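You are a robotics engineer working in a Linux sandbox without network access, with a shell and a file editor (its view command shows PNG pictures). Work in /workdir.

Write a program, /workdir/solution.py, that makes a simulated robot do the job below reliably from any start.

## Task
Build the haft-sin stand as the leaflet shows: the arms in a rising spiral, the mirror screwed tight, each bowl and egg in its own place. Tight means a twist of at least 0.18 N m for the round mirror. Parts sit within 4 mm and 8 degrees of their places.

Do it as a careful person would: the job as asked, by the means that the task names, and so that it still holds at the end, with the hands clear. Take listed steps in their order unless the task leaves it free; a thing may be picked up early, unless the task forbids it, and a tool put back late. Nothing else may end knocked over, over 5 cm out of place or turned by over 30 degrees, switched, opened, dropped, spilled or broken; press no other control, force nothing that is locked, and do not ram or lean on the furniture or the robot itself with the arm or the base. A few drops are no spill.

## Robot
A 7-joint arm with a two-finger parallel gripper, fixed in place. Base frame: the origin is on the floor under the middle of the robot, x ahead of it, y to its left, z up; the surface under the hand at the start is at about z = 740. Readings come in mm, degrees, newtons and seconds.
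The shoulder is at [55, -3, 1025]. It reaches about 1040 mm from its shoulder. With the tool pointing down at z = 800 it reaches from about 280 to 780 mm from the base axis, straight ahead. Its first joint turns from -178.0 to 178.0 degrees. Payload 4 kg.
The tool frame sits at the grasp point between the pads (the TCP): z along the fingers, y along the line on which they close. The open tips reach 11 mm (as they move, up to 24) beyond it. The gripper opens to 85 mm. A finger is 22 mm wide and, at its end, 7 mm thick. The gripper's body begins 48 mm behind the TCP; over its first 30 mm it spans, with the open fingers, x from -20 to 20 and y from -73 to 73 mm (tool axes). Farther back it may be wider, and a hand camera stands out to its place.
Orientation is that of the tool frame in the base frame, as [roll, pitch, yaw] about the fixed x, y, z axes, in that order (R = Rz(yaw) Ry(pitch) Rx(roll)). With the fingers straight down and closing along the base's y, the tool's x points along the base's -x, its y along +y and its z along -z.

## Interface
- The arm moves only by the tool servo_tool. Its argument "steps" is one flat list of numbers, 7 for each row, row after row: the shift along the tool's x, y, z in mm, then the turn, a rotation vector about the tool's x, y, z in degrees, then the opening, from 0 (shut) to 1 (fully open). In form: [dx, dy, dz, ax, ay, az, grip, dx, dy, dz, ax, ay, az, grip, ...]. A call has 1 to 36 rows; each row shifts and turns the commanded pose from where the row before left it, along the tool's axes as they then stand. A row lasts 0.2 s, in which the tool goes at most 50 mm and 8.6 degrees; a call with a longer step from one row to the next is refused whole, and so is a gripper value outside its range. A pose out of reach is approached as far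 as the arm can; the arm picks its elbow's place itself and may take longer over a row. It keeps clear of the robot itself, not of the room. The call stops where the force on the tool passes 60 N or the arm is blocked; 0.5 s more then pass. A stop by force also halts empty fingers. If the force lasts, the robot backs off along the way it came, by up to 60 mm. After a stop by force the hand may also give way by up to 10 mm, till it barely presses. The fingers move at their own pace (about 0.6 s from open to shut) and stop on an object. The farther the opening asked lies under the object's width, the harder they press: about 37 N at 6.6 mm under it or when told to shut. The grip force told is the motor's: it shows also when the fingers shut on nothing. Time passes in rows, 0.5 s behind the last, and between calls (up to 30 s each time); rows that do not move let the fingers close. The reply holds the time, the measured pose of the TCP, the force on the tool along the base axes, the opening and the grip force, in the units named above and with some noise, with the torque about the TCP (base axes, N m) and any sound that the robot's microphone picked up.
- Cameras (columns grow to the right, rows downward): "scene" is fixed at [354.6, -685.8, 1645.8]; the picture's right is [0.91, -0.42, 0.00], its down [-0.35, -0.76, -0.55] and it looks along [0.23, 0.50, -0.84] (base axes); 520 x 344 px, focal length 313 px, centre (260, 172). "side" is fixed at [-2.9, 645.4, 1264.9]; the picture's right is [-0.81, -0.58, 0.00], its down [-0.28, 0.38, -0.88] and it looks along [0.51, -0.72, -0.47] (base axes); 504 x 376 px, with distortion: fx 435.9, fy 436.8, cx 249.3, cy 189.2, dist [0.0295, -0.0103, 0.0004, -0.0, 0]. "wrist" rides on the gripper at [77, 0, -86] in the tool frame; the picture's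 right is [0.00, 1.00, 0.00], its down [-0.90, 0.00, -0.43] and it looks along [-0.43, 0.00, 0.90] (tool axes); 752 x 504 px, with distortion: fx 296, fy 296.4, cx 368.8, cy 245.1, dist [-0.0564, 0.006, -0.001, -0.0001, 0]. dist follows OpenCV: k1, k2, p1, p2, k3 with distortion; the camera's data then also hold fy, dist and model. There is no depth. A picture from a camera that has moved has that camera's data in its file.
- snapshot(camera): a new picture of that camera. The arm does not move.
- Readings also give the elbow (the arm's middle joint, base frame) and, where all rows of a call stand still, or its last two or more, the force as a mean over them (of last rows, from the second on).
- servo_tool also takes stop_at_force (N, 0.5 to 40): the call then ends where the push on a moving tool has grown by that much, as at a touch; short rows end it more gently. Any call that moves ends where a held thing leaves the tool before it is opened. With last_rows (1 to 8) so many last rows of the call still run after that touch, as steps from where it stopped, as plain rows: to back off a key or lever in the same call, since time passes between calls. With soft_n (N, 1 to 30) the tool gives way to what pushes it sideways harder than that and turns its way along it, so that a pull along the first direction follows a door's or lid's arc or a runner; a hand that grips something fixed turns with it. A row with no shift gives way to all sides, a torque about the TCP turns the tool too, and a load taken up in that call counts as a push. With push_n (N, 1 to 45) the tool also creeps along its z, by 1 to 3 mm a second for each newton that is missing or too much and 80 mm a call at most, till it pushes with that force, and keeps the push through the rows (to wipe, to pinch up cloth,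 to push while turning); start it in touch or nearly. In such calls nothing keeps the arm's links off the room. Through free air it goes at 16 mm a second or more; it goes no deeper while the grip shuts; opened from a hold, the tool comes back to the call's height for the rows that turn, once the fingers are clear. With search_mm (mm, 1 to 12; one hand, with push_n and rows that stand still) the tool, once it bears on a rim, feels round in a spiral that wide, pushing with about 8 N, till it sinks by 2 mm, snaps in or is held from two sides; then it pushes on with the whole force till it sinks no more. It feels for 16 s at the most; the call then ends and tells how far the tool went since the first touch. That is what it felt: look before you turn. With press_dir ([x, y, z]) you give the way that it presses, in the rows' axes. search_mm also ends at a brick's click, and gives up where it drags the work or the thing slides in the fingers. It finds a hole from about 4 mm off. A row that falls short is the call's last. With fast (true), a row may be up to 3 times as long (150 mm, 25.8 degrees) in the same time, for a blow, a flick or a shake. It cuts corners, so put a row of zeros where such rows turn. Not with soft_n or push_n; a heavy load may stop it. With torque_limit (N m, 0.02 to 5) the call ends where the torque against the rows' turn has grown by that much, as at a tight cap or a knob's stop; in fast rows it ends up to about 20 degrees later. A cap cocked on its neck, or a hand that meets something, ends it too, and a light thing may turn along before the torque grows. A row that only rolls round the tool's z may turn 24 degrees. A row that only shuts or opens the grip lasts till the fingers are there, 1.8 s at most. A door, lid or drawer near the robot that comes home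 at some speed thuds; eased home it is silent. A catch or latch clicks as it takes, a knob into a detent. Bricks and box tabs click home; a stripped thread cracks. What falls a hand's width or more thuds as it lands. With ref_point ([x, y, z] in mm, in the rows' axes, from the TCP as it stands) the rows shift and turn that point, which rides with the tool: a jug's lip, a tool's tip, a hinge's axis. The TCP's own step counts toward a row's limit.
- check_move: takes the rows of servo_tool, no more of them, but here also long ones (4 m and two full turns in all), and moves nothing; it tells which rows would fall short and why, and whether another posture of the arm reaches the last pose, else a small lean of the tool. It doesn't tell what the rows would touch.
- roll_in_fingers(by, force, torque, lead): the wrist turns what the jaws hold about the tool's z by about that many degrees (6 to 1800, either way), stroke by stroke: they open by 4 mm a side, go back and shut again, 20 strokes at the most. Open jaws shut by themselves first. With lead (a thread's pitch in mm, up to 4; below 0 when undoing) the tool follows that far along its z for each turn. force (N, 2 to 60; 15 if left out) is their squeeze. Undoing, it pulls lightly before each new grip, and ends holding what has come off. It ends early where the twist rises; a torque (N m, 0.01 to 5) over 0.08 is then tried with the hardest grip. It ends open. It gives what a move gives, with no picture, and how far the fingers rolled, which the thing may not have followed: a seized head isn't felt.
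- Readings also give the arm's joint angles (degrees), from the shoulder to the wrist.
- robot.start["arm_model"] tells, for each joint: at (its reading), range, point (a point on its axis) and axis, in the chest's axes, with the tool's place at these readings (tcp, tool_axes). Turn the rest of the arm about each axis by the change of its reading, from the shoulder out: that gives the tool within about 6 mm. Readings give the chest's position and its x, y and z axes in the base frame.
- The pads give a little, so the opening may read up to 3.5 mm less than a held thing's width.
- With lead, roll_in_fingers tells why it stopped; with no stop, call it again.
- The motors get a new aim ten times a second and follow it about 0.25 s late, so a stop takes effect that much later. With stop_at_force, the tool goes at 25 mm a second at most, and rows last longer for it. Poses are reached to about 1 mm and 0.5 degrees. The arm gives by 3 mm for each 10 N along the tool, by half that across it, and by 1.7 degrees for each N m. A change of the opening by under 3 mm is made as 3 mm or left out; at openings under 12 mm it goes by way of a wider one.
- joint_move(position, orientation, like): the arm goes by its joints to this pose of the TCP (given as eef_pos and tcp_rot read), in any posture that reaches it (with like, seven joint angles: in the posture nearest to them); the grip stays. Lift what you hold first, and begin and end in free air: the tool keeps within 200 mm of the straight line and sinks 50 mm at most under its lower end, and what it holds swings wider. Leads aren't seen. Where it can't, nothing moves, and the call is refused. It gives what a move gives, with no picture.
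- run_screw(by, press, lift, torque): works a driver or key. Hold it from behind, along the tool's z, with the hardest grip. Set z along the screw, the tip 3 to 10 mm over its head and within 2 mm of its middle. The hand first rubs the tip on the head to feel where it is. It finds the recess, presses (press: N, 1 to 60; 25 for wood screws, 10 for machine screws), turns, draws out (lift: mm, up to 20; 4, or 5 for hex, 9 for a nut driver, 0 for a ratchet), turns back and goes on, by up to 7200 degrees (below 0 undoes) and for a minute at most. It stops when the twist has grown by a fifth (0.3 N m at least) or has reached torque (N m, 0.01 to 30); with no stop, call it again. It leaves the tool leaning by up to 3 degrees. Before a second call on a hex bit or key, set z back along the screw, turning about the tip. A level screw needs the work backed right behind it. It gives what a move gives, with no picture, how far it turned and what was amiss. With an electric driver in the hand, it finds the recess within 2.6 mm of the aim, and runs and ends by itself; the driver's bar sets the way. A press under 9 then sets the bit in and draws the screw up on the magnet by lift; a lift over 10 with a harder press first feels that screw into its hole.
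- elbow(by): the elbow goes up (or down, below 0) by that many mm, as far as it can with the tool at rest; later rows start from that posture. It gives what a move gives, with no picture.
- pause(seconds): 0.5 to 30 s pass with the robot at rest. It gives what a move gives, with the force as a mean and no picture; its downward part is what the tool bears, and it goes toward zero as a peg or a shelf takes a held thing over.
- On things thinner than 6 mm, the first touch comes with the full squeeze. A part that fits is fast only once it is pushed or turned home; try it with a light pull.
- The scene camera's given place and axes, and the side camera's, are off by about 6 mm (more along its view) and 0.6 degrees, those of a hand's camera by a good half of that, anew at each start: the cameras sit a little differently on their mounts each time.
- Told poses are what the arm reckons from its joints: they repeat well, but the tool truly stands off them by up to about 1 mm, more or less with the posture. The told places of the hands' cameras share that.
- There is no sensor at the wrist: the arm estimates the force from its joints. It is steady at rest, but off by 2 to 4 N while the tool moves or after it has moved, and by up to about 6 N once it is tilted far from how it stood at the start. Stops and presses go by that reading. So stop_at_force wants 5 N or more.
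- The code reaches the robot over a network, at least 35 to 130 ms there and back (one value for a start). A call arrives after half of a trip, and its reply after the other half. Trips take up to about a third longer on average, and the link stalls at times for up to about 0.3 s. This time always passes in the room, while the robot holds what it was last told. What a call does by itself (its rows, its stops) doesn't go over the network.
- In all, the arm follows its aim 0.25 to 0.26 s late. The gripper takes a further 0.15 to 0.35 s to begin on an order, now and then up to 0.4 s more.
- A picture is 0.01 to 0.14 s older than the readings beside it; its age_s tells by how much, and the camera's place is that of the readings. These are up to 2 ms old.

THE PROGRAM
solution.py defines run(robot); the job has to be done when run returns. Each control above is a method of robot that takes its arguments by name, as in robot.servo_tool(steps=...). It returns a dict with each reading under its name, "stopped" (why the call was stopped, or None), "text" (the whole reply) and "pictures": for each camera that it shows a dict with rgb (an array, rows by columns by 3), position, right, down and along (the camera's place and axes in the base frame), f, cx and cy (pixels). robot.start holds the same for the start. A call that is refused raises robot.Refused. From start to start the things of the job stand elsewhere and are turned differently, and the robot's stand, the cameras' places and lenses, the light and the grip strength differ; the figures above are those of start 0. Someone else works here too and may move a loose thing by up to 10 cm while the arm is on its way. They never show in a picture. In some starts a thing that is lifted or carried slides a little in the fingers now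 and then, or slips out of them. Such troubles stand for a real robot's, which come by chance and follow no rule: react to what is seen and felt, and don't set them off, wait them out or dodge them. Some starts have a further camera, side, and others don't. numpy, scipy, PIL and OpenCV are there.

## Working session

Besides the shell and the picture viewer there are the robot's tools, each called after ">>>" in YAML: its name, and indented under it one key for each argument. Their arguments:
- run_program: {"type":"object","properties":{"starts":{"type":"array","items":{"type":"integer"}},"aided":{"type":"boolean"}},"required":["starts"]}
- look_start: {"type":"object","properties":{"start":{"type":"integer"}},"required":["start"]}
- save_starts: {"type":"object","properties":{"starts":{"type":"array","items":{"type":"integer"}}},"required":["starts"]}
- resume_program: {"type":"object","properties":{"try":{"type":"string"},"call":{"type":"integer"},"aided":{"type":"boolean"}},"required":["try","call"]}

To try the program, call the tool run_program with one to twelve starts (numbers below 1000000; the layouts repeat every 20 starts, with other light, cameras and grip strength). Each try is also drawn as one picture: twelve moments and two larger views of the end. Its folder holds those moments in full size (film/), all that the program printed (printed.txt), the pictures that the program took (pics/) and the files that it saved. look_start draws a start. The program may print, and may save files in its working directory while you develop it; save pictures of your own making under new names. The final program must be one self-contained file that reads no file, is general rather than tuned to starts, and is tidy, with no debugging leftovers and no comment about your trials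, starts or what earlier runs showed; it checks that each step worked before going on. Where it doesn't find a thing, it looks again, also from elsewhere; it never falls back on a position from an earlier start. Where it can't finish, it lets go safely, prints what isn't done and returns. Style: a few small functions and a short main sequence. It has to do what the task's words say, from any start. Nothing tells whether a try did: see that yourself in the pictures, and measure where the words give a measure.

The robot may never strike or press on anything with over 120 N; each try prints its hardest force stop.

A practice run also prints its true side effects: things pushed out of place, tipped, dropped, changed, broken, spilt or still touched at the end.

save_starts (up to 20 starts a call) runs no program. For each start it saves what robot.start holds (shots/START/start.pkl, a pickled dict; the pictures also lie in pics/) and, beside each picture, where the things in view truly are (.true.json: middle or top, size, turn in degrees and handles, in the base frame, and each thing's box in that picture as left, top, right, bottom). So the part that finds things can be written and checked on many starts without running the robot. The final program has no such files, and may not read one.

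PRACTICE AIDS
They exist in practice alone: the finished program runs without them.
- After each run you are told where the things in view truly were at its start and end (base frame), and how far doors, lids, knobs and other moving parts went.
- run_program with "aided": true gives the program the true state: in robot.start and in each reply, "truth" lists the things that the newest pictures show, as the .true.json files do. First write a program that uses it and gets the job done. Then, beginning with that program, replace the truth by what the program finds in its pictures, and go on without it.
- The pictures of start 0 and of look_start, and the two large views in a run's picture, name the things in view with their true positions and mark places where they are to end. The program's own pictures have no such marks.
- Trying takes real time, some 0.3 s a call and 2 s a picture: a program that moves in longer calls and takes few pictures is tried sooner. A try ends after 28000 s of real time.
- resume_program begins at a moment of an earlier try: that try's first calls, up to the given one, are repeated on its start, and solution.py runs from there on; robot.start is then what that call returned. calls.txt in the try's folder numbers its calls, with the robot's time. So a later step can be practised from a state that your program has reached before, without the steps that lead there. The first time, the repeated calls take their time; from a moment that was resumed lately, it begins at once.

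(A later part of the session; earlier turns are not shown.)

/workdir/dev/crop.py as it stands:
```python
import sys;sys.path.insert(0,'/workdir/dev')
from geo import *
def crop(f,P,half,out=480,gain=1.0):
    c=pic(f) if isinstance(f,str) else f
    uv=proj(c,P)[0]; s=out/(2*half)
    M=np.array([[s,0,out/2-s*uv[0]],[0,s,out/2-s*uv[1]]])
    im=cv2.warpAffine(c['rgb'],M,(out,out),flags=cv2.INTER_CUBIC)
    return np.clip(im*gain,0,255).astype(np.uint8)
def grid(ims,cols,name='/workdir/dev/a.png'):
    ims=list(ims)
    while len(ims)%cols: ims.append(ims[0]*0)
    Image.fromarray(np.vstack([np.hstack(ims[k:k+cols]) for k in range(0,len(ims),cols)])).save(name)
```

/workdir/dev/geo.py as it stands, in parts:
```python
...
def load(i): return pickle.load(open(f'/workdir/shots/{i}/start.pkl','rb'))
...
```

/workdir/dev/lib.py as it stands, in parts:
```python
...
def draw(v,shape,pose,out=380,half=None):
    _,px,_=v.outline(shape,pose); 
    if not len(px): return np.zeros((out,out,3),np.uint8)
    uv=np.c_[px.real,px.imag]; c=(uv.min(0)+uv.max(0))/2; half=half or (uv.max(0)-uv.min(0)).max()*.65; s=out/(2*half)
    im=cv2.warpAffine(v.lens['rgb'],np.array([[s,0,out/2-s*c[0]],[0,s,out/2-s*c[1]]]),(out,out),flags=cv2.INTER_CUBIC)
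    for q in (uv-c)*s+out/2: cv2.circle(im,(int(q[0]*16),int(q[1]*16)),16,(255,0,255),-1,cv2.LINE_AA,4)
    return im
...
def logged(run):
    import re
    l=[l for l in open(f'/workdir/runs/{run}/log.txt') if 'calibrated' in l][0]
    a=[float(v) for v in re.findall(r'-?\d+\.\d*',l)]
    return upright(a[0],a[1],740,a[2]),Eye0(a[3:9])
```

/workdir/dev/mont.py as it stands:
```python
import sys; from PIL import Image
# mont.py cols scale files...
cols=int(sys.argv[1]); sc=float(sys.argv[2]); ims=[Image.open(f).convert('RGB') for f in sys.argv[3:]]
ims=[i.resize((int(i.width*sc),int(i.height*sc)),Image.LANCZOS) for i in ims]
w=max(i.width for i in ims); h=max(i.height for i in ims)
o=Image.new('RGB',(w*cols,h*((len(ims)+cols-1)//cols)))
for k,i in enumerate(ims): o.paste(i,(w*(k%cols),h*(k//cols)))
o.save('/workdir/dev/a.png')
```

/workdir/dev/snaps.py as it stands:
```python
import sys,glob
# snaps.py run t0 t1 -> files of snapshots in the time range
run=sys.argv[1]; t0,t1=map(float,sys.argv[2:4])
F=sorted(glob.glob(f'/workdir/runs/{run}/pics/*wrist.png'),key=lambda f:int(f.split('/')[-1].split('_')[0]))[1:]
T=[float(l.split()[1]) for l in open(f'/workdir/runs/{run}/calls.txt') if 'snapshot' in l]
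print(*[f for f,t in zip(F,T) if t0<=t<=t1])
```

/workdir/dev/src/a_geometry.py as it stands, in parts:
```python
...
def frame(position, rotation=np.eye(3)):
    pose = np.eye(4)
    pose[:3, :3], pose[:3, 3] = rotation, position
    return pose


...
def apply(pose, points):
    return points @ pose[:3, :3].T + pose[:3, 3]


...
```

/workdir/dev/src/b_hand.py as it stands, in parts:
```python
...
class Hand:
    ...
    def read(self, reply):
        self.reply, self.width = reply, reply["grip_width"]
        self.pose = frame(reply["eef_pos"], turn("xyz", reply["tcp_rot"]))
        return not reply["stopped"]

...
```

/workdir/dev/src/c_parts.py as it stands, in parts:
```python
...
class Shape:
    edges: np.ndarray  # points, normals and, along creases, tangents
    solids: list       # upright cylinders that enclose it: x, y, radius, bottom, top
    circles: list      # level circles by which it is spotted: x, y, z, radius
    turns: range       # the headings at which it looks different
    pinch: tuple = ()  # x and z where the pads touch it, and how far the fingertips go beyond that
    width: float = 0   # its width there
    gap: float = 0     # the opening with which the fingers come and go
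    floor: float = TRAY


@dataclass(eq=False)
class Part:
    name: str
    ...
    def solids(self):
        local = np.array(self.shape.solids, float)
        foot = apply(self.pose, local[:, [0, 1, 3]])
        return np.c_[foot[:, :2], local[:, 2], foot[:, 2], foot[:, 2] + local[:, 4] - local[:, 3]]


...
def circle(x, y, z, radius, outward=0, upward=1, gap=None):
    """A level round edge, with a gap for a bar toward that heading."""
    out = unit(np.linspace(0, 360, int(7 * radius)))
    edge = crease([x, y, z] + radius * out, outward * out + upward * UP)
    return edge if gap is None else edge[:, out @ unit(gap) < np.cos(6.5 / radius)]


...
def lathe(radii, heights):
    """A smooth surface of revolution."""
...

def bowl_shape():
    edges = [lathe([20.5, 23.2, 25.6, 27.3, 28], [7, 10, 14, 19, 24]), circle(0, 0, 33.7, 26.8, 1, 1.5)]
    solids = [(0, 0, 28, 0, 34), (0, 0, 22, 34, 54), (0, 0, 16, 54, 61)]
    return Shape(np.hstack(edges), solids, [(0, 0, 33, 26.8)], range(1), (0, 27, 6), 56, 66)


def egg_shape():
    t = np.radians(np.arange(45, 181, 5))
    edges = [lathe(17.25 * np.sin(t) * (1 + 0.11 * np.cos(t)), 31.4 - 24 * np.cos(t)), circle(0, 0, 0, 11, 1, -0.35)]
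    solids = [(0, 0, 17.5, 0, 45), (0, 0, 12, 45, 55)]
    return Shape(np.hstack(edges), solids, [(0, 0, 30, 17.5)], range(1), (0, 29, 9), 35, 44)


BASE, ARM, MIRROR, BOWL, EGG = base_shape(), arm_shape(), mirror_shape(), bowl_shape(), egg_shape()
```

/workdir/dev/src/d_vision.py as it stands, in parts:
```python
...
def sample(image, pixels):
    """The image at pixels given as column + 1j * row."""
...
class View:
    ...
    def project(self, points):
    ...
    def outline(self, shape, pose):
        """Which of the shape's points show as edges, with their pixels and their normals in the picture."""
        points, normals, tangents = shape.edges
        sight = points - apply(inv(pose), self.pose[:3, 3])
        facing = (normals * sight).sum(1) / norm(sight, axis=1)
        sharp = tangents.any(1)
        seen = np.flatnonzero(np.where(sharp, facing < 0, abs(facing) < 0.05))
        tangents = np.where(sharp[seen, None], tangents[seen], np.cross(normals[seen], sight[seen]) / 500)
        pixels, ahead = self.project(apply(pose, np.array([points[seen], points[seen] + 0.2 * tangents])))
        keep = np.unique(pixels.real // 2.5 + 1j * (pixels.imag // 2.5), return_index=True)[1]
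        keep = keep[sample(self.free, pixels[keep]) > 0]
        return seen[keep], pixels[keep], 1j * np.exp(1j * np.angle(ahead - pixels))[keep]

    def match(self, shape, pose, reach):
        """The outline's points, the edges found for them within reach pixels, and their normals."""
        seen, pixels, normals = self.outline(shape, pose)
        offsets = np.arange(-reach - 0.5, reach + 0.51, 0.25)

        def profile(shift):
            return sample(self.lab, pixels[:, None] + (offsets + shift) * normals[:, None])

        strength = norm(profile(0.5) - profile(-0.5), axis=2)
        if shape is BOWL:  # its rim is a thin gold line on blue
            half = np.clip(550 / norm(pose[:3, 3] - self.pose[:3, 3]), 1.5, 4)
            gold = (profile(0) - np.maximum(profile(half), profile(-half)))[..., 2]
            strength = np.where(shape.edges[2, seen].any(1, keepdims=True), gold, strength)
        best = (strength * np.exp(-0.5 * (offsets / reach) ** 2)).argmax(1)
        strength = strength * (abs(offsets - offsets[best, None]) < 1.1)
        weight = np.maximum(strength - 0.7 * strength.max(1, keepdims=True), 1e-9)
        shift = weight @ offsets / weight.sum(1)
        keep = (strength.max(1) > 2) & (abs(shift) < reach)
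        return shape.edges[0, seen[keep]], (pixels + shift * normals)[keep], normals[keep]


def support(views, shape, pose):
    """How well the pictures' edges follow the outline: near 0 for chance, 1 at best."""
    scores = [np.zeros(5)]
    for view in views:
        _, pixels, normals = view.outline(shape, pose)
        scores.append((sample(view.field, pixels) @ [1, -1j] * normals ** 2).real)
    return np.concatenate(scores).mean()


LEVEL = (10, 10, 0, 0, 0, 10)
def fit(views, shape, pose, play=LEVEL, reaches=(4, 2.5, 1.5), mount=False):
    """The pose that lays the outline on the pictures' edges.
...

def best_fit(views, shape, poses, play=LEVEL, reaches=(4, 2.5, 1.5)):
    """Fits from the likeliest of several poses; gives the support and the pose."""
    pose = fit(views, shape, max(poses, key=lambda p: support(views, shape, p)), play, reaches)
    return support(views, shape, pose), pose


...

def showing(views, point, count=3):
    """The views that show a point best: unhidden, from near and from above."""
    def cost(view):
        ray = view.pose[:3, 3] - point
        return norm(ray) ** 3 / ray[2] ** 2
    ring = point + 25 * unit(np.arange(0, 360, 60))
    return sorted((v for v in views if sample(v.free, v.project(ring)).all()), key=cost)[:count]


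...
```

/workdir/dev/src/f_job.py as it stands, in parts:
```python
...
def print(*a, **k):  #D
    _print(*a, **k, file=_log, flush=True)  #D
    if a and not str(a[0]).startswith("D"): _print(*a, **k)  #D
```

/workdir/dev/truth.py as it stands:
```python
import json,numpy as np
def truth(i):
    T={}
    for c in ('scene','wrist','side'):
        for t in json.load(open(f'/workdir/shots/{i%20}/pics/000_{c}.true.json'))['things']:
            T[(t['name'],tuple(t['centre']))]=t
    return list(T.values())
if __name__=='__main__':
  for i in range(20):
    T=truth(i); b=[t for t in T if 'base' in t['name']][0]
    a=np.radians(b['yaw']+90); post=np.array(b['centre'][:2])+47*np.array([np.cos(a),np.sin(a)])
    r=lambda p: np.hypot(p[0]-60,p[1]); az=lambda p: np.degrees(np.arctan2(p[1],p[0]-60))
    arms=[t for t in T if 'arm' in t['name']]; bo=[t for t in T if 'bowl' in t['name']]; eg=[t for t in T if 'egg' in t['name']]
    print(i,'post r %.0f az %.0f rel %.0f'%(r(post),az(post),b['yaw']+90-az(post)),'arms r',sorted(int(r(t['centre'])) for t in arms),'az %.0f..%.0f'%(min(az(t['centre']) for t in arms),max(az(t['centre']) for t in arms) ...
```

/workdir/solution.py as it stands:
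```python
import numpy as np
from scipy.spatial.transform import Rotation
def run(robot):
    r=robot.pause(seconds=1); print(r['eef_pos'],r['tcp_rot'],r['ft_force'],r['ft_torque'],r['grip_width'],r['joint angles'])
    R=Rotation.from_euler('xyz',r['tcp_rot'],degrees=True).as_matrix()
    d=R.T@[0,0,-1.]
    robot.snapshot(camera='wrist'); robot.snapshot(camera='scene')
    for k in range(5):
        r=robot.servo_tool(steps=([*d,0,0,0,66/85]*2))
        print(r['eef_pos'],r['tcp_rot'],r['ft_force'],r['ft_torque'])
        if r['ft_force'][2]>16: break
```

```bash
cd /workdir; for r in runs/024_* runs/025_* runs/031_*; do echo "$r: $(grep 'hold' $r/log.txt | python3 -c "
import sys,re
o=[]
for l in sys.stdin:
    a=[float(v) for v in re.findall(r'-?\d+\.\d*',l)]
    if a[3]>a[0]+0.08 and a[5]<-2 and abs(a[6])<6: o.append(a[5])
print(o)")"; done; head -5 runs/031_start7/calls.txt; cat dev/motion.py | head -30
```

```text
runs/024_start0: []
runs/025_start1: []
runs/025_start2: []
runs/025_start3: [-8.3]
runs/025_start4: []
runs/025_start5: []
runs/025_start6: [-3.3]
runs/031_start10: []
runs/031_start11: []
runs/031_start12: []
runs/031_start13: [-2.9, -4.9]
runs/031_start14: []
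runs/031_start15: []
runs/031_start16: []
runs/031_start7: [-7.0, -3.7]
runs/031_start8: []
runs/031_start9: [-6.3, -5.8]
1 3.4 s joint_move
2 6.9 s servo_tool
3 7.8 s servo_tool
4 8.8 s pause
5 8.9 s snapshot
import numpy as np
import cv2
from scipy.optimize import least_squares
from scipy.spatial.transform import Rotation

def unit(deg):
    return np.array([np.cos(np.radians(deg)), np.sin(np.radians(deg)), 0.0])

def wrap(deg):
    return (deg + 180) % 360 - 180

def heading(v):
    return np.degrees(np.arctan2(v[1], v[0]))

def frame(position, rotation=np.eye(3)):
    pose = np.eye(4)
    pose[:3, :3], pose[:3, 3] = rotation, position
    return pose

def turn(axis, deg):
    return Rotation.from_euler(axis, deg, degrees=True).as_matrix()

def upright(x, y, z, yaw=0.0):
    return frame([x, y, z], turn("z", yaw))

def pointing(yaw, lean=0.0):
    return turn("z", yaw) @ np.diag([1.0, -1, -1]) @ turn("y", lean)

def moved(pose, shift):
    return frame(pose[:3, 3] + shift, pose[:3, :3])grep: runs/024_start0/log.txt: No such file or directory
```

```bash
cd /workdir; python dev/mont.py 3 1.15 shots/{1,3,7,9,12,17,18,19,5}/pics/000_scene.png; python dev/truth.py | cut -c1-200; cat dev/leaf.py | head -20
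```

```text
0 post r 573 az -10 rel 12 arms r [373, 397, 432, 470, 549, 572, 605] az 20..42 rel [-41, -28, -26, 144, 148, 159, 160] bowls r 452..698 az -47 egg 509 -58
1 post r 651 az 48 rel -7 arms r [533, 566, 608, 651, 707, 738, 775] az 72..89 rel [-45, -37, -33, 138, 142, 148, 151] bowls r 504..738 az 12 egg 500 7
2 post r 616 az 54 rel -33 arms r [524, 565, 612, 661, 692, 729, 772] az 79..97 rel [-52, -44, -39, 131, 137, 140, 144] bowls r 414..640 az 16 egg 398 11
3 post r 564 az 10 rel -8 arms r [462, 498, 543, 588, 633, 666, 707] az 39..58 rel [-50, -40, -35, 134, 140, 145, 149] bowls r 355..589 az -35 egg 355 -43
4 post r 553 az -10 rel 0 arms r [367, 395, 435, 476, 543, 568, 603] az 24..47 rel [-45, -32, -29, 140, 145, 155, 156] bowls r 480..726 az -50 egg 521 -58
5 post r 697 az 54 rel -15 arms r [554, 596, 645, 693, 721, 759, 803] az 77..94 rel [-53, -45, -40, 130, 136, 138, 143] bowls r 482..697 az 18 egg 446 16
6 post r 618 az 51 rel -2 arms r [495, 538, 589, 639, 661, 699, 745] az 73..92 rel [-55, -48, -41, 128, 135, 137, 142] bowls r 447..688 az 10 egg 462 3
7 post r 639 az 52 rel 4 arms r [532, 562, 601, 641, 707, 734, 771] az 73..90 rel [-43, -33, -30, 141, 145, 152, 153] bowls r 478..714 az 14 egg 480 9
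8 post r 675 az 54 rel -11 arms r [580, 627, 679, 730, 741, 783, 831] az 76..93 rel [-57, -51, -44, 125, 132, 132, 138] bowls r 465..697 az 17 egg 457 12
9 post r 526 az 1 rel -12 arms r [395, 430, 473, 519, 569, 599, 638] az 28..50 rel [-49, -38, -33, 135, 141, 148, 151] bowls r 414..657 az -42 egg 439 -51
10 post r 514 az -2 rel -9 arms r [388, 420, 462, 507, 563, 592, 629] az 29..50 rel [-48, -36, -32, 137, 142, 150, 153] bowls r 445..691 az -46 egg 484 -55
11 post r 625 az 11 rel 8 arms r [553, 585, 626, 666, 728, 756, 794] az 36..52 rel [-44, -35, -32, 139, 143, 149, 151] bowls r 463..691 az -28 egg 448 -32
12 post r 560 az -7 rel 2 arms r [382, 415, 457, 501, 556, 585, 624] az 28..50 rel [-48, -37, -32, 136, 142, 150, 153] bowls r 430..675 az -44 egg 464 -54
13 post r 544 az 10 rel 5 arms r [447, 491, 542, 593, 612, 650, 696] az 35..55 rel [-57, -49, -42, 126, 133, 135, 142] bowls r 373..616 az -36 egg 397 -46
14 post r 637 az 47 rel -14 arms r [494, 532, 577, 623, 665, 699, 741] az 71..90 rel [-50, -41, -36, 133, 139, 143, 147] bowls r 507..749 az 8 egg 526 1
15 post r 606 az 49 rel -8 arms r [488, 514, 552, 589, 663, 688, 722] az 75..93 rel [-40, -30, -27, 144, 147, 156, 157] bowls r 447..677 az 9 egg 438 4
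16 post r 673 az 53 rel 2 arms r [544, 565, 596, 628, 721, 741, 770] az 75..92 rel [-35, -24, -23, 150, 151, 160, 161] bowls r 479..714 az 12 egg 476 7
17 post r 622 az 43 rel 9 arms r [461, 506, 558, 609, 626, 665, 711] az 74..93 rel [-58, -50, -43, 125, 132, 134, 141] bowls r 460..703 az 6 egg 484 -2
18 post r 537 az 7 rel -14 arms r [443, 493, 547, 601, 603, 645, 694] az 34..54 rel [-62, -56, -47, 120, 128, 129, 137] bowls r 378..609 az -38 egg 373 -44
19 post r 529 az 2 rel 5 arms r [384, 425, 474, 523, 554, 589, 632] az 28..51 rel [-55, -45, -38, 129, 137, 141, 146] bowls r 405..648 az -44 egg 431 -53
import sys;sys.path.insert(0,'dev')
from geo import *
bl=np.array([748,-62,740.]);br=np.array([805,-477,740.]);tl=np.array([859,-50,1027.])
u=(br-bl)/np.linalg.norm(br-bl); v=tl-bl; v-=u*(u@v); H=np.linalg.norm(v); v/=H; n=np.cross(u,v)
def rect(f,x0,x1,y0,y1,s=6):
    c=pic(f)
    X,Y=np.meshgrid(np.arange(x0,x1,1/s),np.arange(y1,y0,-1/s))
    P=bl+X[...,None]*u+Y[...,None]*v
    uv=proj(c,P).reshape(*X.shape,2).astype(np.float32)
    return cv2.remap(c['rgb'],uv[...,0],uv[...,1],cv2.INTER_CUBIC)
d='runs/003_start0/pics/%03d_wrist.png'
Image.fromarray(np.hstack([rect(d%k,x,x+120,135,300,4) for k,x in ((8,-5),(11,100),(13,205),(15,310))])).save('dev/a.png')
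Image.fromarray(np.hstack([rect(d%k,x,x+120,-5,160,4) for k,x in ((24,-5),(22,100),(20,205),(17,310))])).save('dev/b.png')
```

View /workdir/dev/a.png

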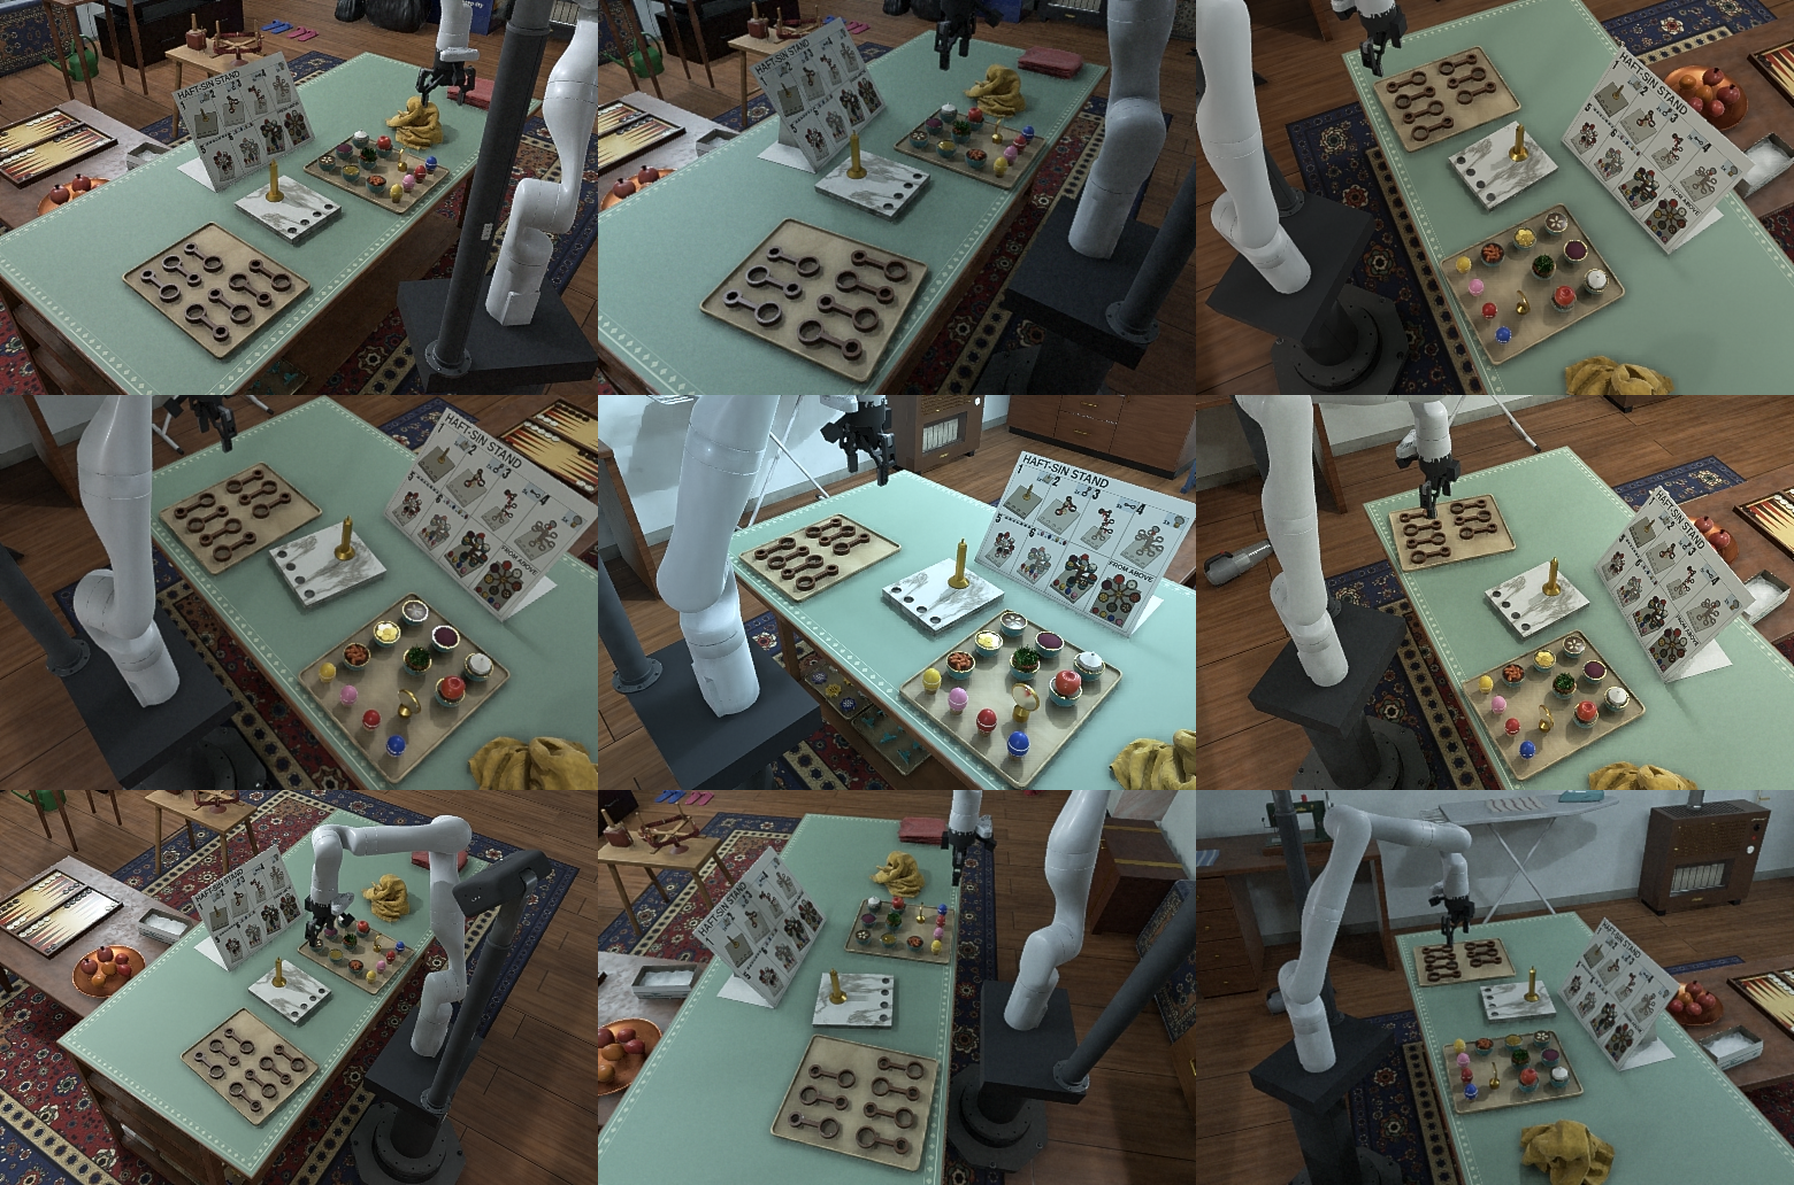

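```bash
cd /workdir; F=$(python dev/snaps.py 031_start7 1880 1990); echo $F | wc -w; python dev/mont.py 3 0.8 $(echo $F | cut -d' ' -f2-7); awk '{print $4}' runs/031_start10/calls.txt | sort | uniq -c; awk '{d=$2-p; p=$2; if($4=="joint_move"){s+=d;n++; if(!m||d<m)m=d}} END{print s/n,m}' runs/031_start10/calls.txt
```

```text
18
    272 joint_move
    338 pause
    410 servo_tool
    123 snapshot
3.0261 0.8
```

View /workdir/dev/a.png

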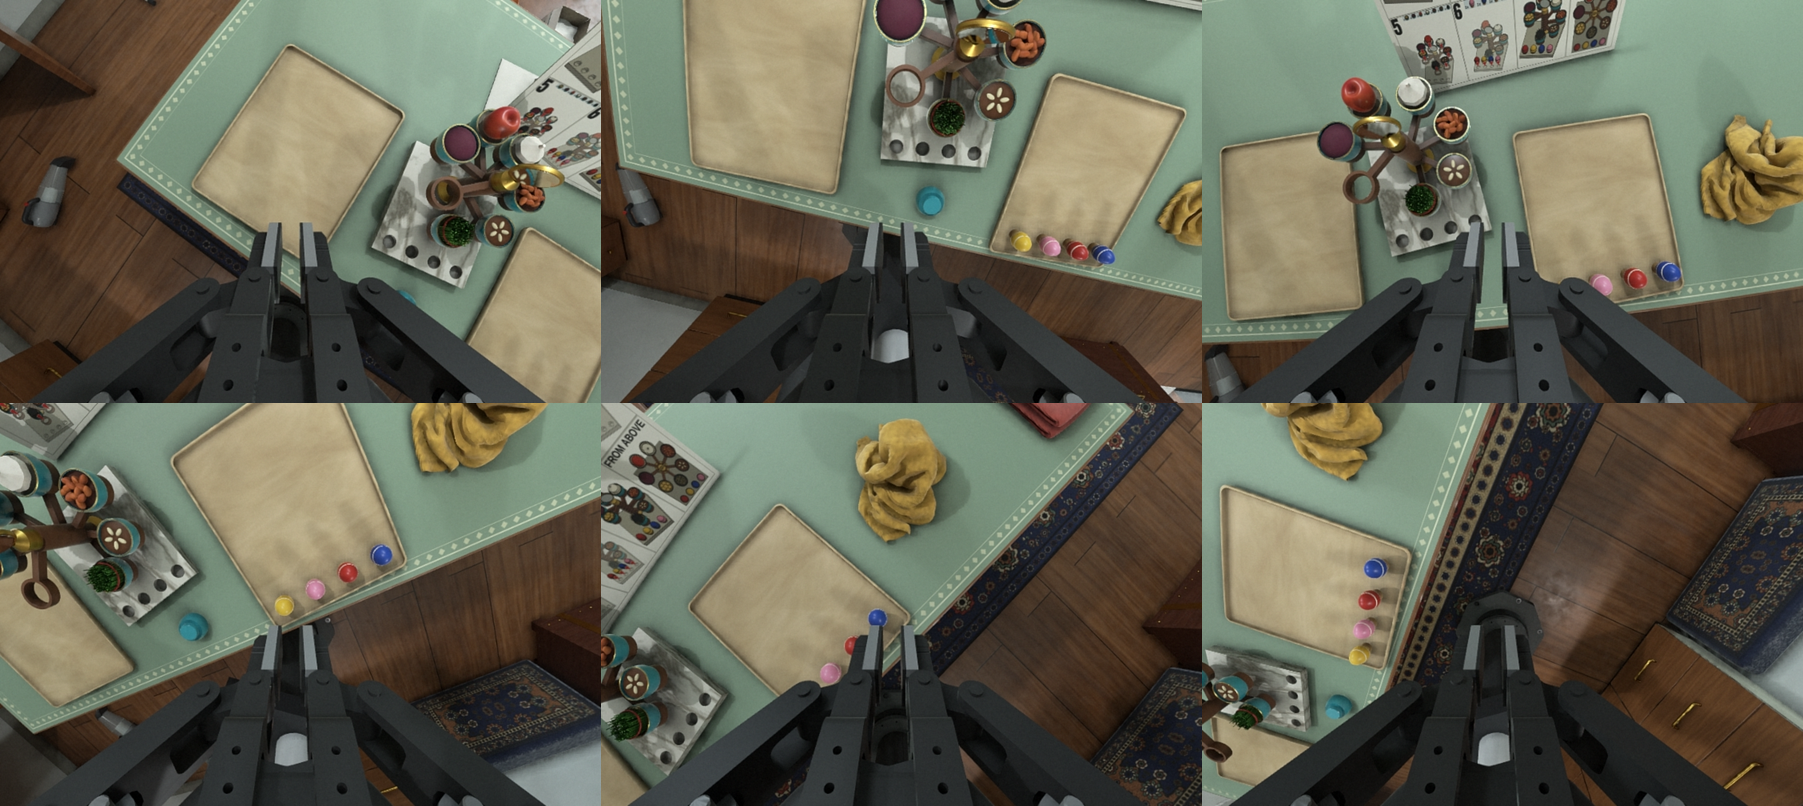

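```bash
cd /workdir/dev; cp -r src src_v1; python - <<'E'
import re
p='src/c_parts.py'; s=open(p).read()
s=s.replace('''    floor: float = TRAY

''','''    floor: float = TRAY
    gilt: int = 0      # so many of the first points lie on a thin gold line
    discs: tuple = ()  # level discs that hide the edges behind them: z, radius

''')
s=s.replace('''        local = np.array(self.shape.solids, float)
        foot = apply(self.pose, local[:, [0, 1, 3]])
        return np.c_[foot[:, :2], local[:, 2], foot[:, 2], foot[:, 2] + local[:, 4] - local[:, 3]]
''','''        """Upright cylinders that enclose it as it stands: x, y, radius, top."""
        local = np.array(self.shape.solids, float)
        foot, head = (apply(self.pose, local[:, [0, 1, end]]) for end in (3, 4))
        return np.c_[(foot + head)[:, :2] / 2, local[:, 2] + norm((head - foot)[:, :2], axis=1) / 2,
                     np.maximum(foot, head)[:, 2] + local[:, 2] * norm(self.pose[:2, 2])]
''')
a=s.index('def bowl_shape'); b=s.index('def egg_shape')
s=s[:a]+'''def bowl_shape(top=61, filling=(), discs=()):
    """A bowl, with the edges of what stands out of it."""
    rim = circle(0, 0, 33.7, 26.8, 1, 1.5)
    edges = [rim, lathe([20.5, 23.2, 25.6, 27.3, 28, 28], [7, 10, 14, 19, 24, 32]), circle(0, 0, 0, 16.5, 0, -1)]
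    return Shape(np.hstack([*edges, *filling]), [(0, 0, 28, 0, 34), (0, 0, 22, 34, top)], [(0, 0, 33, 26.8)],
                 range(1), (0, 27, 12), 56, 66, gilt=rim.shape[1], discs=((20, 26), (33, 26), *discs))


def apple_edges():
    t = np.radians(np.arange(-35, 81, 5))
    z = np.cbrt(np.sin(t) * abs(np.sin(t)))
    return lathe(20.7 * np.cos(t) ** (2 / 3) * (1 + 0.06 * z), 46.3 + 17.9 * z)


'''+s[b:]
s=s.replace('(0, 29, 9), 35, 44','(0, 29, 13), 35, 44')
s+='''FILLED = {"sprouts": bowl_shape(57, [circle(0, 0, 45.2, 24.4, 1, 0.6)], [(45, 23), (55, 24)]),
          "garlic": bowl_shape(60, [circle(0, 0, 45.5, 19.3, -1, 0), circle(0, 0, 34, 19.7, 1, 0)], [(44, 18.5)]),
          "apple": bowl_shape(62, [apple_edges()], [(41, 19.5), (48, 20), (55, 19.5)])}
'''
open(p,'w').write(s)

p='src/d_vision.py'; s=open(p).read()
s=s.replace('''        sight = points - apply(inv(pose), self.pose[:3, 3])
''','''        eye = apply(inv(pose), self.pose[:3, 3])
        sight = points - eye
''')
s=s.replace('''        tangents = np.where(sharp[seen''','''        for z, radius in shape.discs:
            share = (z - eye[2]) / sight[seen, 2]
            seen = seen[(share > 1) | (norm(eye[:2] + share[:, None] * sight[seen, :2], axis=1) > radius)]
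        tangents = np.where(sharp[seen''')
s=s.replace('''        if shape is BOWL:  # its rim is a thin gold line on blue
''','''        if shape.gilt:
''').replace('np.where(shape.edges[2, seen].any(1, keepdims=True), gold, strength)','np.where(seen[:, None] < shape.gilt, gold, strength)')
a=s.index('def support'); b=s.index('LEVEL =')
s=s[:a]+'''def supports(views, shape, pose, shifts):
    """For each shift of the pose, how well the pictures' edges follow the outline: near 0 for chance, 1 at best."""
    scores = [np.zeros((len(shifts), 5))]
    for view in views:
        seen, _, normals = view.outline(shape, pose)
        pixels = view.project(apply(pose, shape.edges[0, seen]) + shifts[:, None])
        scores.append((sample(view.field, pixels) @ [1, -1j] * normals ** 2).real)
    return np.hstack(scores).mean(1)


def support(views, shape, pose):
    return supports(views, shape, pose, np.zeros((1, 3)))[0]


'''+s[b:]
a=s.index('def best_fit'); b=s.index('def showing')
s=s[:a]+'''def best_fit(views, shape, poses, span=0, play=LEVEL, reaches=(4, 2.5, 1.5)):
    """Fits from the likeliest of these poses and their level shifts up to span; gives the support and the pose."""
    steps = np.arange(-span, span + 0.1, 1.5)
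    shifts = np.stack(np.meshgrid(steps, steps, [0]), -1).reshape(-1, 3)
    scores = np.array([supports(views, shape, pose, shifts) for pose in poses])
    i, j = np.unravel_index(scores.argmax(), scores.shape)
    pose = fit(views, shape, frame(shifts[j]) @ poses[i], play, reaches)
    return support(views, shape, pose), pose


'''+s[b:]
open(p,'w').write(s)
E
cat > w2.py <<'E'
from lib import *
import pickle
D=pickle.load(open('bowlviews.pkl','rb'))
ims=[]
for n in D:
    for S in ([BOWL,FILLED[n]] if n in FILLED else [BOWL]):
        R=[]
        for k,(run,f,P,w) in enumerate(D[n]):
            v=view(logged(run)[1],f,w)
            s,p=best_fit([v],S,[frame(P+[1,-1,0])],6)
            R.append([s,*(v.tool[:3,:3].T@(p[:3,3]-P))[:2]])
            if S is not BOWL and k in (0,1,4,5,10,11): ims.append(draw(v,S,p,260,half=50*296/norm(v.pose[:3,3]-P-30*UP)))
        R=np.array(R); print(n,'own' if S is not BOWL else '','score',np.percentile(R[:,0],[0,10,50]),'dx',np.sort(R[:,1]).round(0).astype(int))
grid(ims,6)
E
time OMP_NUM_THREADS=1 python w2.py
```

```text
sprouts  score [0.02 0.04 0.52] dx [-8 -8 -7 -7 -7 -6 -6 -6 -6 -6 -5 -5 -5 -4  0  0  0  0  0  0  0  0  1  7]
sprouts own score [0.01 0.05 0.77] dx [-4 -3 -3 -1  0  0  0  0  0  0  0  0  0  0  1  1  1  1  1  1  1  1  1  1]
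samanu  score [0.7  0.77 0.83] dx [-5 -3 -1 -1  0  0  0  0  0  0  0  0  0  0  0  0  0  0  1  1  1  1  1  1  1]
senjed  score [0.68 0.78 0.82] dx [-5 -1 -1 -1 -1  0  0  0  0  0  0  0  0  0  0  0  0  0  0  0  1  1  1  1  1  1]
garlic  score [0.57 0.63 0.72] dx [-2 -1 -1 -1  0  0  0  0  0  0  0  0  0  0  0  0  0  0  0  1  1  1  1  1  1  1]
garlic own score [0.6  0.66 0.75] dx [-2 -1 -1  0  0  0  0  0  0  0  0  0  0  0  0  0  0  0  1  1  1  1  1  1  1  1]
apple  score [0.02 0.56 0.61] dx [-7 -6 -5 -5 -5 -2 -1 -1 -1 -1 -1  0  0  0  0  0  0  0  0  0  0  0  1  1  1  1  1  1  1  1  1]
apple own score [0.1  0.74 0.79] dx [-10  -1  -1   0   0   0   0   0   0   0   0   0   0   0   0   0   1   1   1   1   1   1   1   1   1   1   1   1   1   1   1]
sumac  score [0.68 0.75 0.82] dx [-5 -5 -4  0  0  0  0  0  0  0  0  0  0  0  0  1  1  1  1  1  1  1]
coins  score [0.07 0.73 0.82] dx [-9 -5 -1  0  0  0  0  0  0  0  0  0  0  0  0  0  0  1  1  1  1  1]
real	0m27.536s
user	0m26.327s
sys	0m1.233s
```

View /workdir/dev/a.png

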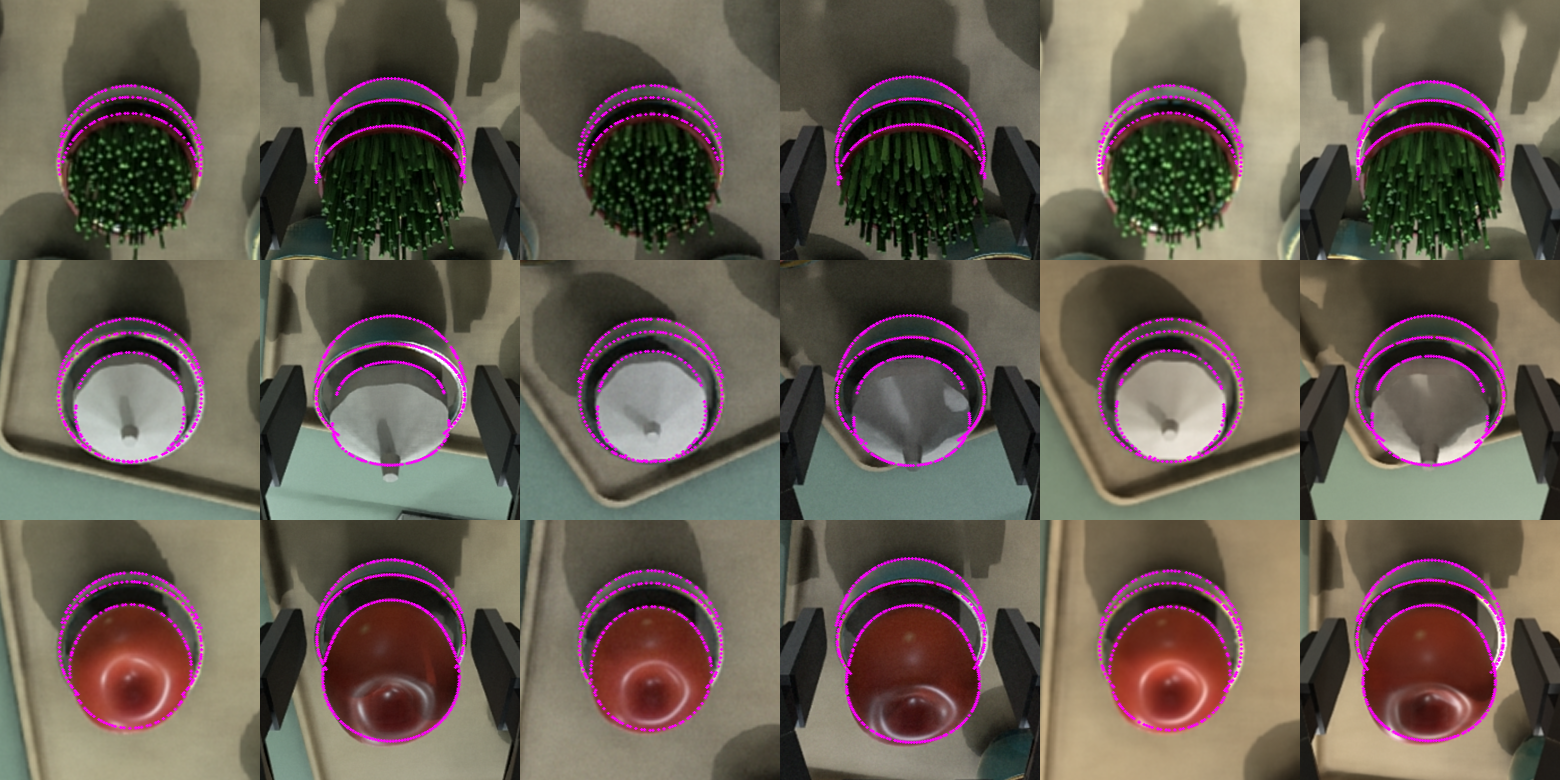

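```bash
cd /workdir/dev; cat > w3.py <<'E'
from lib import *
import pickle
D=pickle.load(open('bowlviews.pkl','rb'))
ims=[]
for n in D:
    S=FILLED.get(n,BOWL)
    for k,(run,f,P,w) in enumerate(D[n]):
        v=view(logged(run)[1],f,w)
        s,p=best_fit([v],S,[frame(P+[1,-1,0])],6)
        d=(v.tool[:3,:3].T@(p[:3,3]-P))[:2]
        if norm(d)>1.8 and s>0.3:
            s2,p2=best_fit([v],S,[frame(P)],0,reaches=(2.5,1.5))
            print(n,run,f[-14:],w,round(s,2),d,round(s2,2),(v.tool[:3,:3].T@(p2[:3,3]-P))[:2])
            ims.append(draw(v,S,p,260,half=50*296/norm(v.pose[:3,3]-P-30*UP)))
grid(ims,6)
E
time OMP_NUM_THREADS=1 python w3.py
```

```text
sprouts 031_start15 /805_wrist.png 85 0.75 [-3.22 -0.11] 0.79 [0.21 0.49]
samanu 025_start1 /823_wrist.png 85 0.7 [-3.23  1.61] 0.84 [0.63 0.43]
samanu 031_start12 /869_wrist.png 85 0.74 [-4.63  1.88] 0.83 [-0.88  0.7 ]
senjed 031_start12 /904_wrist.png 85 0.68 [-4.6   1.17] 0.82 [-0.56  0.39]
garlic 025_start5 1028_wrist.png 85 0.69 [-1.81 -1.39] 0.76 [ 0.01 -0.95]
sumac 031_start12 1057_wrist.png 85 0.75 [-4.86  1.53] 0.85 [-0.63  0.06]
sumac 031_start13 1017_wrist.png 85 0.69 [-4.96 -1.33] 0.84 [-0.25 -0.06]
sumac 031_start8 1025_wrist.png 85 0.68 [-4.4  0.9] 0.83 [ 0.6  -0.22]
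coins 031_start12 1089_wrist.png 85 0.69 [-4.67  1.94] 0.83 [-0.84  0.61]
real	0m19.383s
user	0m18.959s
sys	0m0.808s
```

View /workdir/dev/a.png

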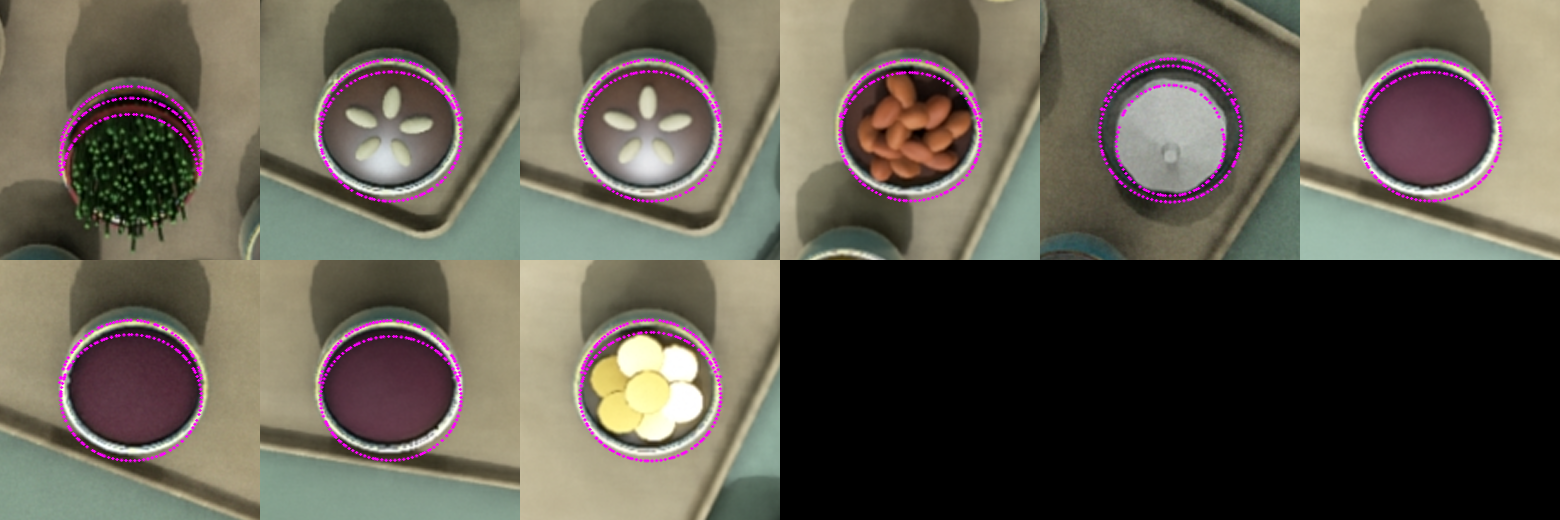

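```bash
cd /workdir/dev; python - <<'E'
p='src/d_vision.py'; s=open(p).read()
s=s.replace('''    pose = fit(views, shape, frame(shifts[j]) @ poses[i], play, reaches)
    return support(views, shape, pose), pose
''','''    fits = [fit(views, shape, frame(shifts[j]) @ poses[i], play, reaches[k:]) for k in range(len(reaches))]
    return best((support(views, shape, pose), pose) for pose in fits)
''')
s=s.replace('''def best_fit(''','''def best(scored):
    """Of pairs of a support and a pose, the best supported."""
    return max(scored, key=lambda pair: pair[0], default=(0, None))


def best_fit(''')
open(p,'w').write(s)
E
cat > w4.py <<'E'
from lib import *
import pickle
D=pickle.load(open('bowlviews.pkl','rb'))
V={n:[(view(logged(run)[1],f,w),P,run,f) for run,f,P,w in D[n]] for n in D}
for n in D:
    S=FILLED.get(n,BOWL); R=[]
    for v,P,run,f in V[n]:
        s,p=best_fit([v],S,[frame(P+[1,-1,0])],6)
        d=(v.tool[:3,:3].T@(p[:3,3]-P))[:2]
        if s>0.3: R.append([s,*d,v.tool[2,3]<800])
        if s>0.3 and norm(d)>1.8: print('  ',run,f[-14:],s,d)
    R=np.array(R); print(n,len(R),'score',np.percentile(R[:,0],[0,10,50]),'far',R[R[:,3]==0,1:3].mean(0),R[R[:,3]==0,1:3].std(0),'near',R[R[:,3]==1,1:3].mean(0),R[R[:,3]==1,1:3].std(0))
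E
time OMP_NUM_THREADS=1 python w4.py
```

```text
   031_start15 /805_wrist.png 0.7781776811970688 [-2.59 -0.03]
sprouts 20 score [0.74 0.76 0.78] far [0.27 0.02] [1.11 0.52] near [0.42 0.29] [0.6  0.48]
   025_start1 /823_wrist.png 0.8360622473965381 [-2.33  0.9 ]
   025_start6 /828_wrist.png 0.8648920754481114 [-2.66 -0.26]
   031_start12 /869_wrist.png 0.8622542419380099 [-3.69  0.9 ]
   031_start15 /832_wrist.png 0.864531495396509 [-2.59 -0.04]
   031_start16 /881_wrist.png 0.879981504964203 [-2.49  0.09]
samanu 25 score [0.77 0.8  0.84] far [-0.99  0.17] [1.53 0.53] near [0.27 0.09] [0.4  0.65]
   031_start12 /904_wrist.png 0.8336323712570839 [-3.55  0.71]
   031_start12 /909_wrist.png 0.8138617581344032 [-1.32  1.27]
   031_start15 /869_wrist.png 0.8363348627008366 [-2.57  0.32]
senjed 26 score [0.76 0.8  0.83] far [-0.56  0.13] [1.2  0.59] near [-0.03  0.3 ] [0.59 0.67]
   031_start13 /954_wrist.png 0.8474474815973826 [-2.34 -0.81]
garlic 26 score [0.6  0.67 0.75] far [ 0.11 -0.05] [0.97 0.7 ] near [0.36 0.1 ] [0.6  0.67]
apple 30 score [0.74 0.75 0.8 ] far [ 0.36 -0.16] [0.77 0.47] near [ 0.43 -0.17] [0.53 0.43]
   025_start6 /970_wrist.png 0.8642232537608349 [-3.14 -1.33]
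   031_start12 1057_wrist.png 0.8725903006893556 [-3.84  0.8 ]
   031_start13 1017_wrist.png 0.8481945523920846 [-3.58  0.3 ]
   031_start7 /982_wrist.png 0.8567063351115236 [-0.67 -2.18]
   031_start8 1025_wrist.png 0.8115563401165514 [-2.98  0.14]
sumac 22 score [0.75 0.8  0.84] far [-1.21 -0.18] [1.73 0.94] near [ 0.34 -0.17] [0.37 0.74]
   031_start10 1046_wrist.png 0.834888650069413 [-2.9   0.27]
   031_start12 1089_wrist.png 0.8426653115193301 [-3.46  0.64]
   031_start15 1013_wrist.png 0.8589046792712012 [-2.53  0.29]
coins 21 score [0.74 0.8  0.83] far [-0.84  0.1 ] [1.46 0.63] near [ 0.32 -0.02] [0.46 0.47]
real	0m23.577s
user	0m21.532s
sys	0m2.488s
```

```bash
cd /workdir/dev; python - <<'E'
p='src/d_vision.py'; s=open(p).read()
a=s.index('    def match'); b=s.index('def support(')
s=s[:a]+'''    def gold(self, pixels, normals, pose):
        """How clearly a thin gold line, at the distance of this pose, runs through the pixels."""
        across = normals * np.clip(550 / norm(pose[:3, 3] - self.pose[:3, 3]), 1.5, 4)
        middle, left, right = (sample(self.lab, pixels + k * across) @ GW for k in (0, 1, -1))
        return middle - np.maximum(left, right)

    def match(self, shape, pose, reach):
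        """The outline's points, the edges found for them within reach pixels, and their normals."""
        seen, pixels, normals = self.outline(shape, pose)
        offsets = np.arange(-reach - 0.5, reach + 0.51, 0.25)
        across, gilt = normals[:, None], seen < shape.gilt
        profiles = pixels[:, None] + offsets * across
        strength = norm(sample(self.lab, profiles + across / 2) - sample(self.lab, profiles - across / 2), axis=2)
        strength[gilt] = self.gold(profiles[gilt], across[gilt], pose)
        likeliest = (strength * np.exp(-0.5 * (offsets / reach) ** 2)).argmax(1)
        strength = strength * (abs(offsets - offsets[likeliest, None]) < 1.1)
        weight = np.maximum(strength - 0.7 * strength.max(1, keepdims=True), 1e-9)
        shift = weight @ offsets / weight.sum(1)
        keep = (strength.max(1) > 2) & (abs(shift) < reach)
        return shape.edges[0, seen[keep]], (pixels + shift * normals)[keep], normals[keep]


GW=[0.5,0,1]; GS=4
def supports(views, shape, pose, shifts):
    """For each shift of the pose, how well the pictures' edges follow the outline: near 0 for chance, 1 at best."""
    scores = [np.zeros((len(shifts), 5))]
    for view in views:
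        seen, _, normals = view.outline(shape, pose)
        pixels, gilt = view.project(apply(pose, shape.edges[0, seen]) + shifts[:, None]), seen < shape.gilt
        score = (sample(view.field, pixels) @ [1, -1j] * normals ** 2).real
        if GS: score[:, gilt] *= np.clip(0.4 + view.gold(pixels[:, gilt], normals[gilt], pose) / GS, 0, 1)
        scores.append(score)
    return np.hstack(scores).mean(1)


'''+s[b:]
open(p,'w').write(s)
E
cat > w4.py <<'E'
import lib
from lib import *
import pickle
D=pickle.load(open('bowlviews.pkl','rb'))
V={n:[(view(logged(run)[1],f,w),P,run,f) for run,f,P,w in D[n]] for n in D}
for gw,gs in [(0,0),(0,6),(.5,6),(1,8),(.5,12),(1,16)]:
  lib.GW=[gw,0,1]; lib.GS=gs; R=[]; sc=[]
  for n in D:
    S=FILLED.get(n,BOWL); k=len(R)
    for v,P,run,f in V[n]:
        s,p=best_fit([v],S,[frame(P+[1,-1,0])],6)
        d=(v.tool[:3,:3].T@(p[:3,3]-P))[:2]
        if s>0.25: R.append([s,*d,v.tool[2,3]<800])
    sc.append(np.min(np.array(R)[k:,0]))
  R=np.array(R); print(gw,gs,len(R),'min',np.array(sc),np.median(R[:,0]).round(2),'far',R[R[:,3]==0,1:3].mean(0),R[R[:,3]==0,1:3].std(0),'near',R[R[:,3]==1,1:3].mean(0),R[R[:,3]==1,1:3].std(0),(norm(R[:,1:3],axis=1)>2).sum())
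E
time OMP_NUM_THREADS=1 python w4.py
```

```text
0 0 170 min [0.74 0.77 0.76 0.6  0.74 0.75 0.74] 0.81 far [-0.38  0.  ] [1.4  0.65] near [0.3  0.05] [0.54 0.62] 17
0 6 170 min [0.73 0.58 0.55 0.53 0.55 0.57 0.57] 0.72 far [0.2  0.01] [0.63 0.56] near [0.25 0.1 ] [0.52 0.57] 0
0.5 6 170 min [0.66 0.7  0.49 0.43 0.47 0.53 0.51] 0.78 far [0.19 0.01] [0.64 0.56] near [0.21 0.1 ] [0.54 0.56] 0
1 8 170 min [0.58 0.69 0.46 0.44 0.46 0.51 0.45] 0.8 far [0.2  0.03] [0.64 0.55] near [0.23 0.1 ] [0.55 0.56] 0
0.5 12 170 min [0.63 0.69 0.51 0.43 0.48 0.52 0.49] 0.77 far [0.15 0.02] [0.68 0.57] near [0.21 0.1 ] [0.54 0.56] 1
1 16 170 min [0.59 0.67 0.45 0.43 0.48 0.5  0.43] 0.79 far [0.16 0.04] [0.68 0.56] near [0.23 0.11] [0.54 0.56] 1
real	1m4.113s
user	1m1.403s
sys	0m2.669s
```

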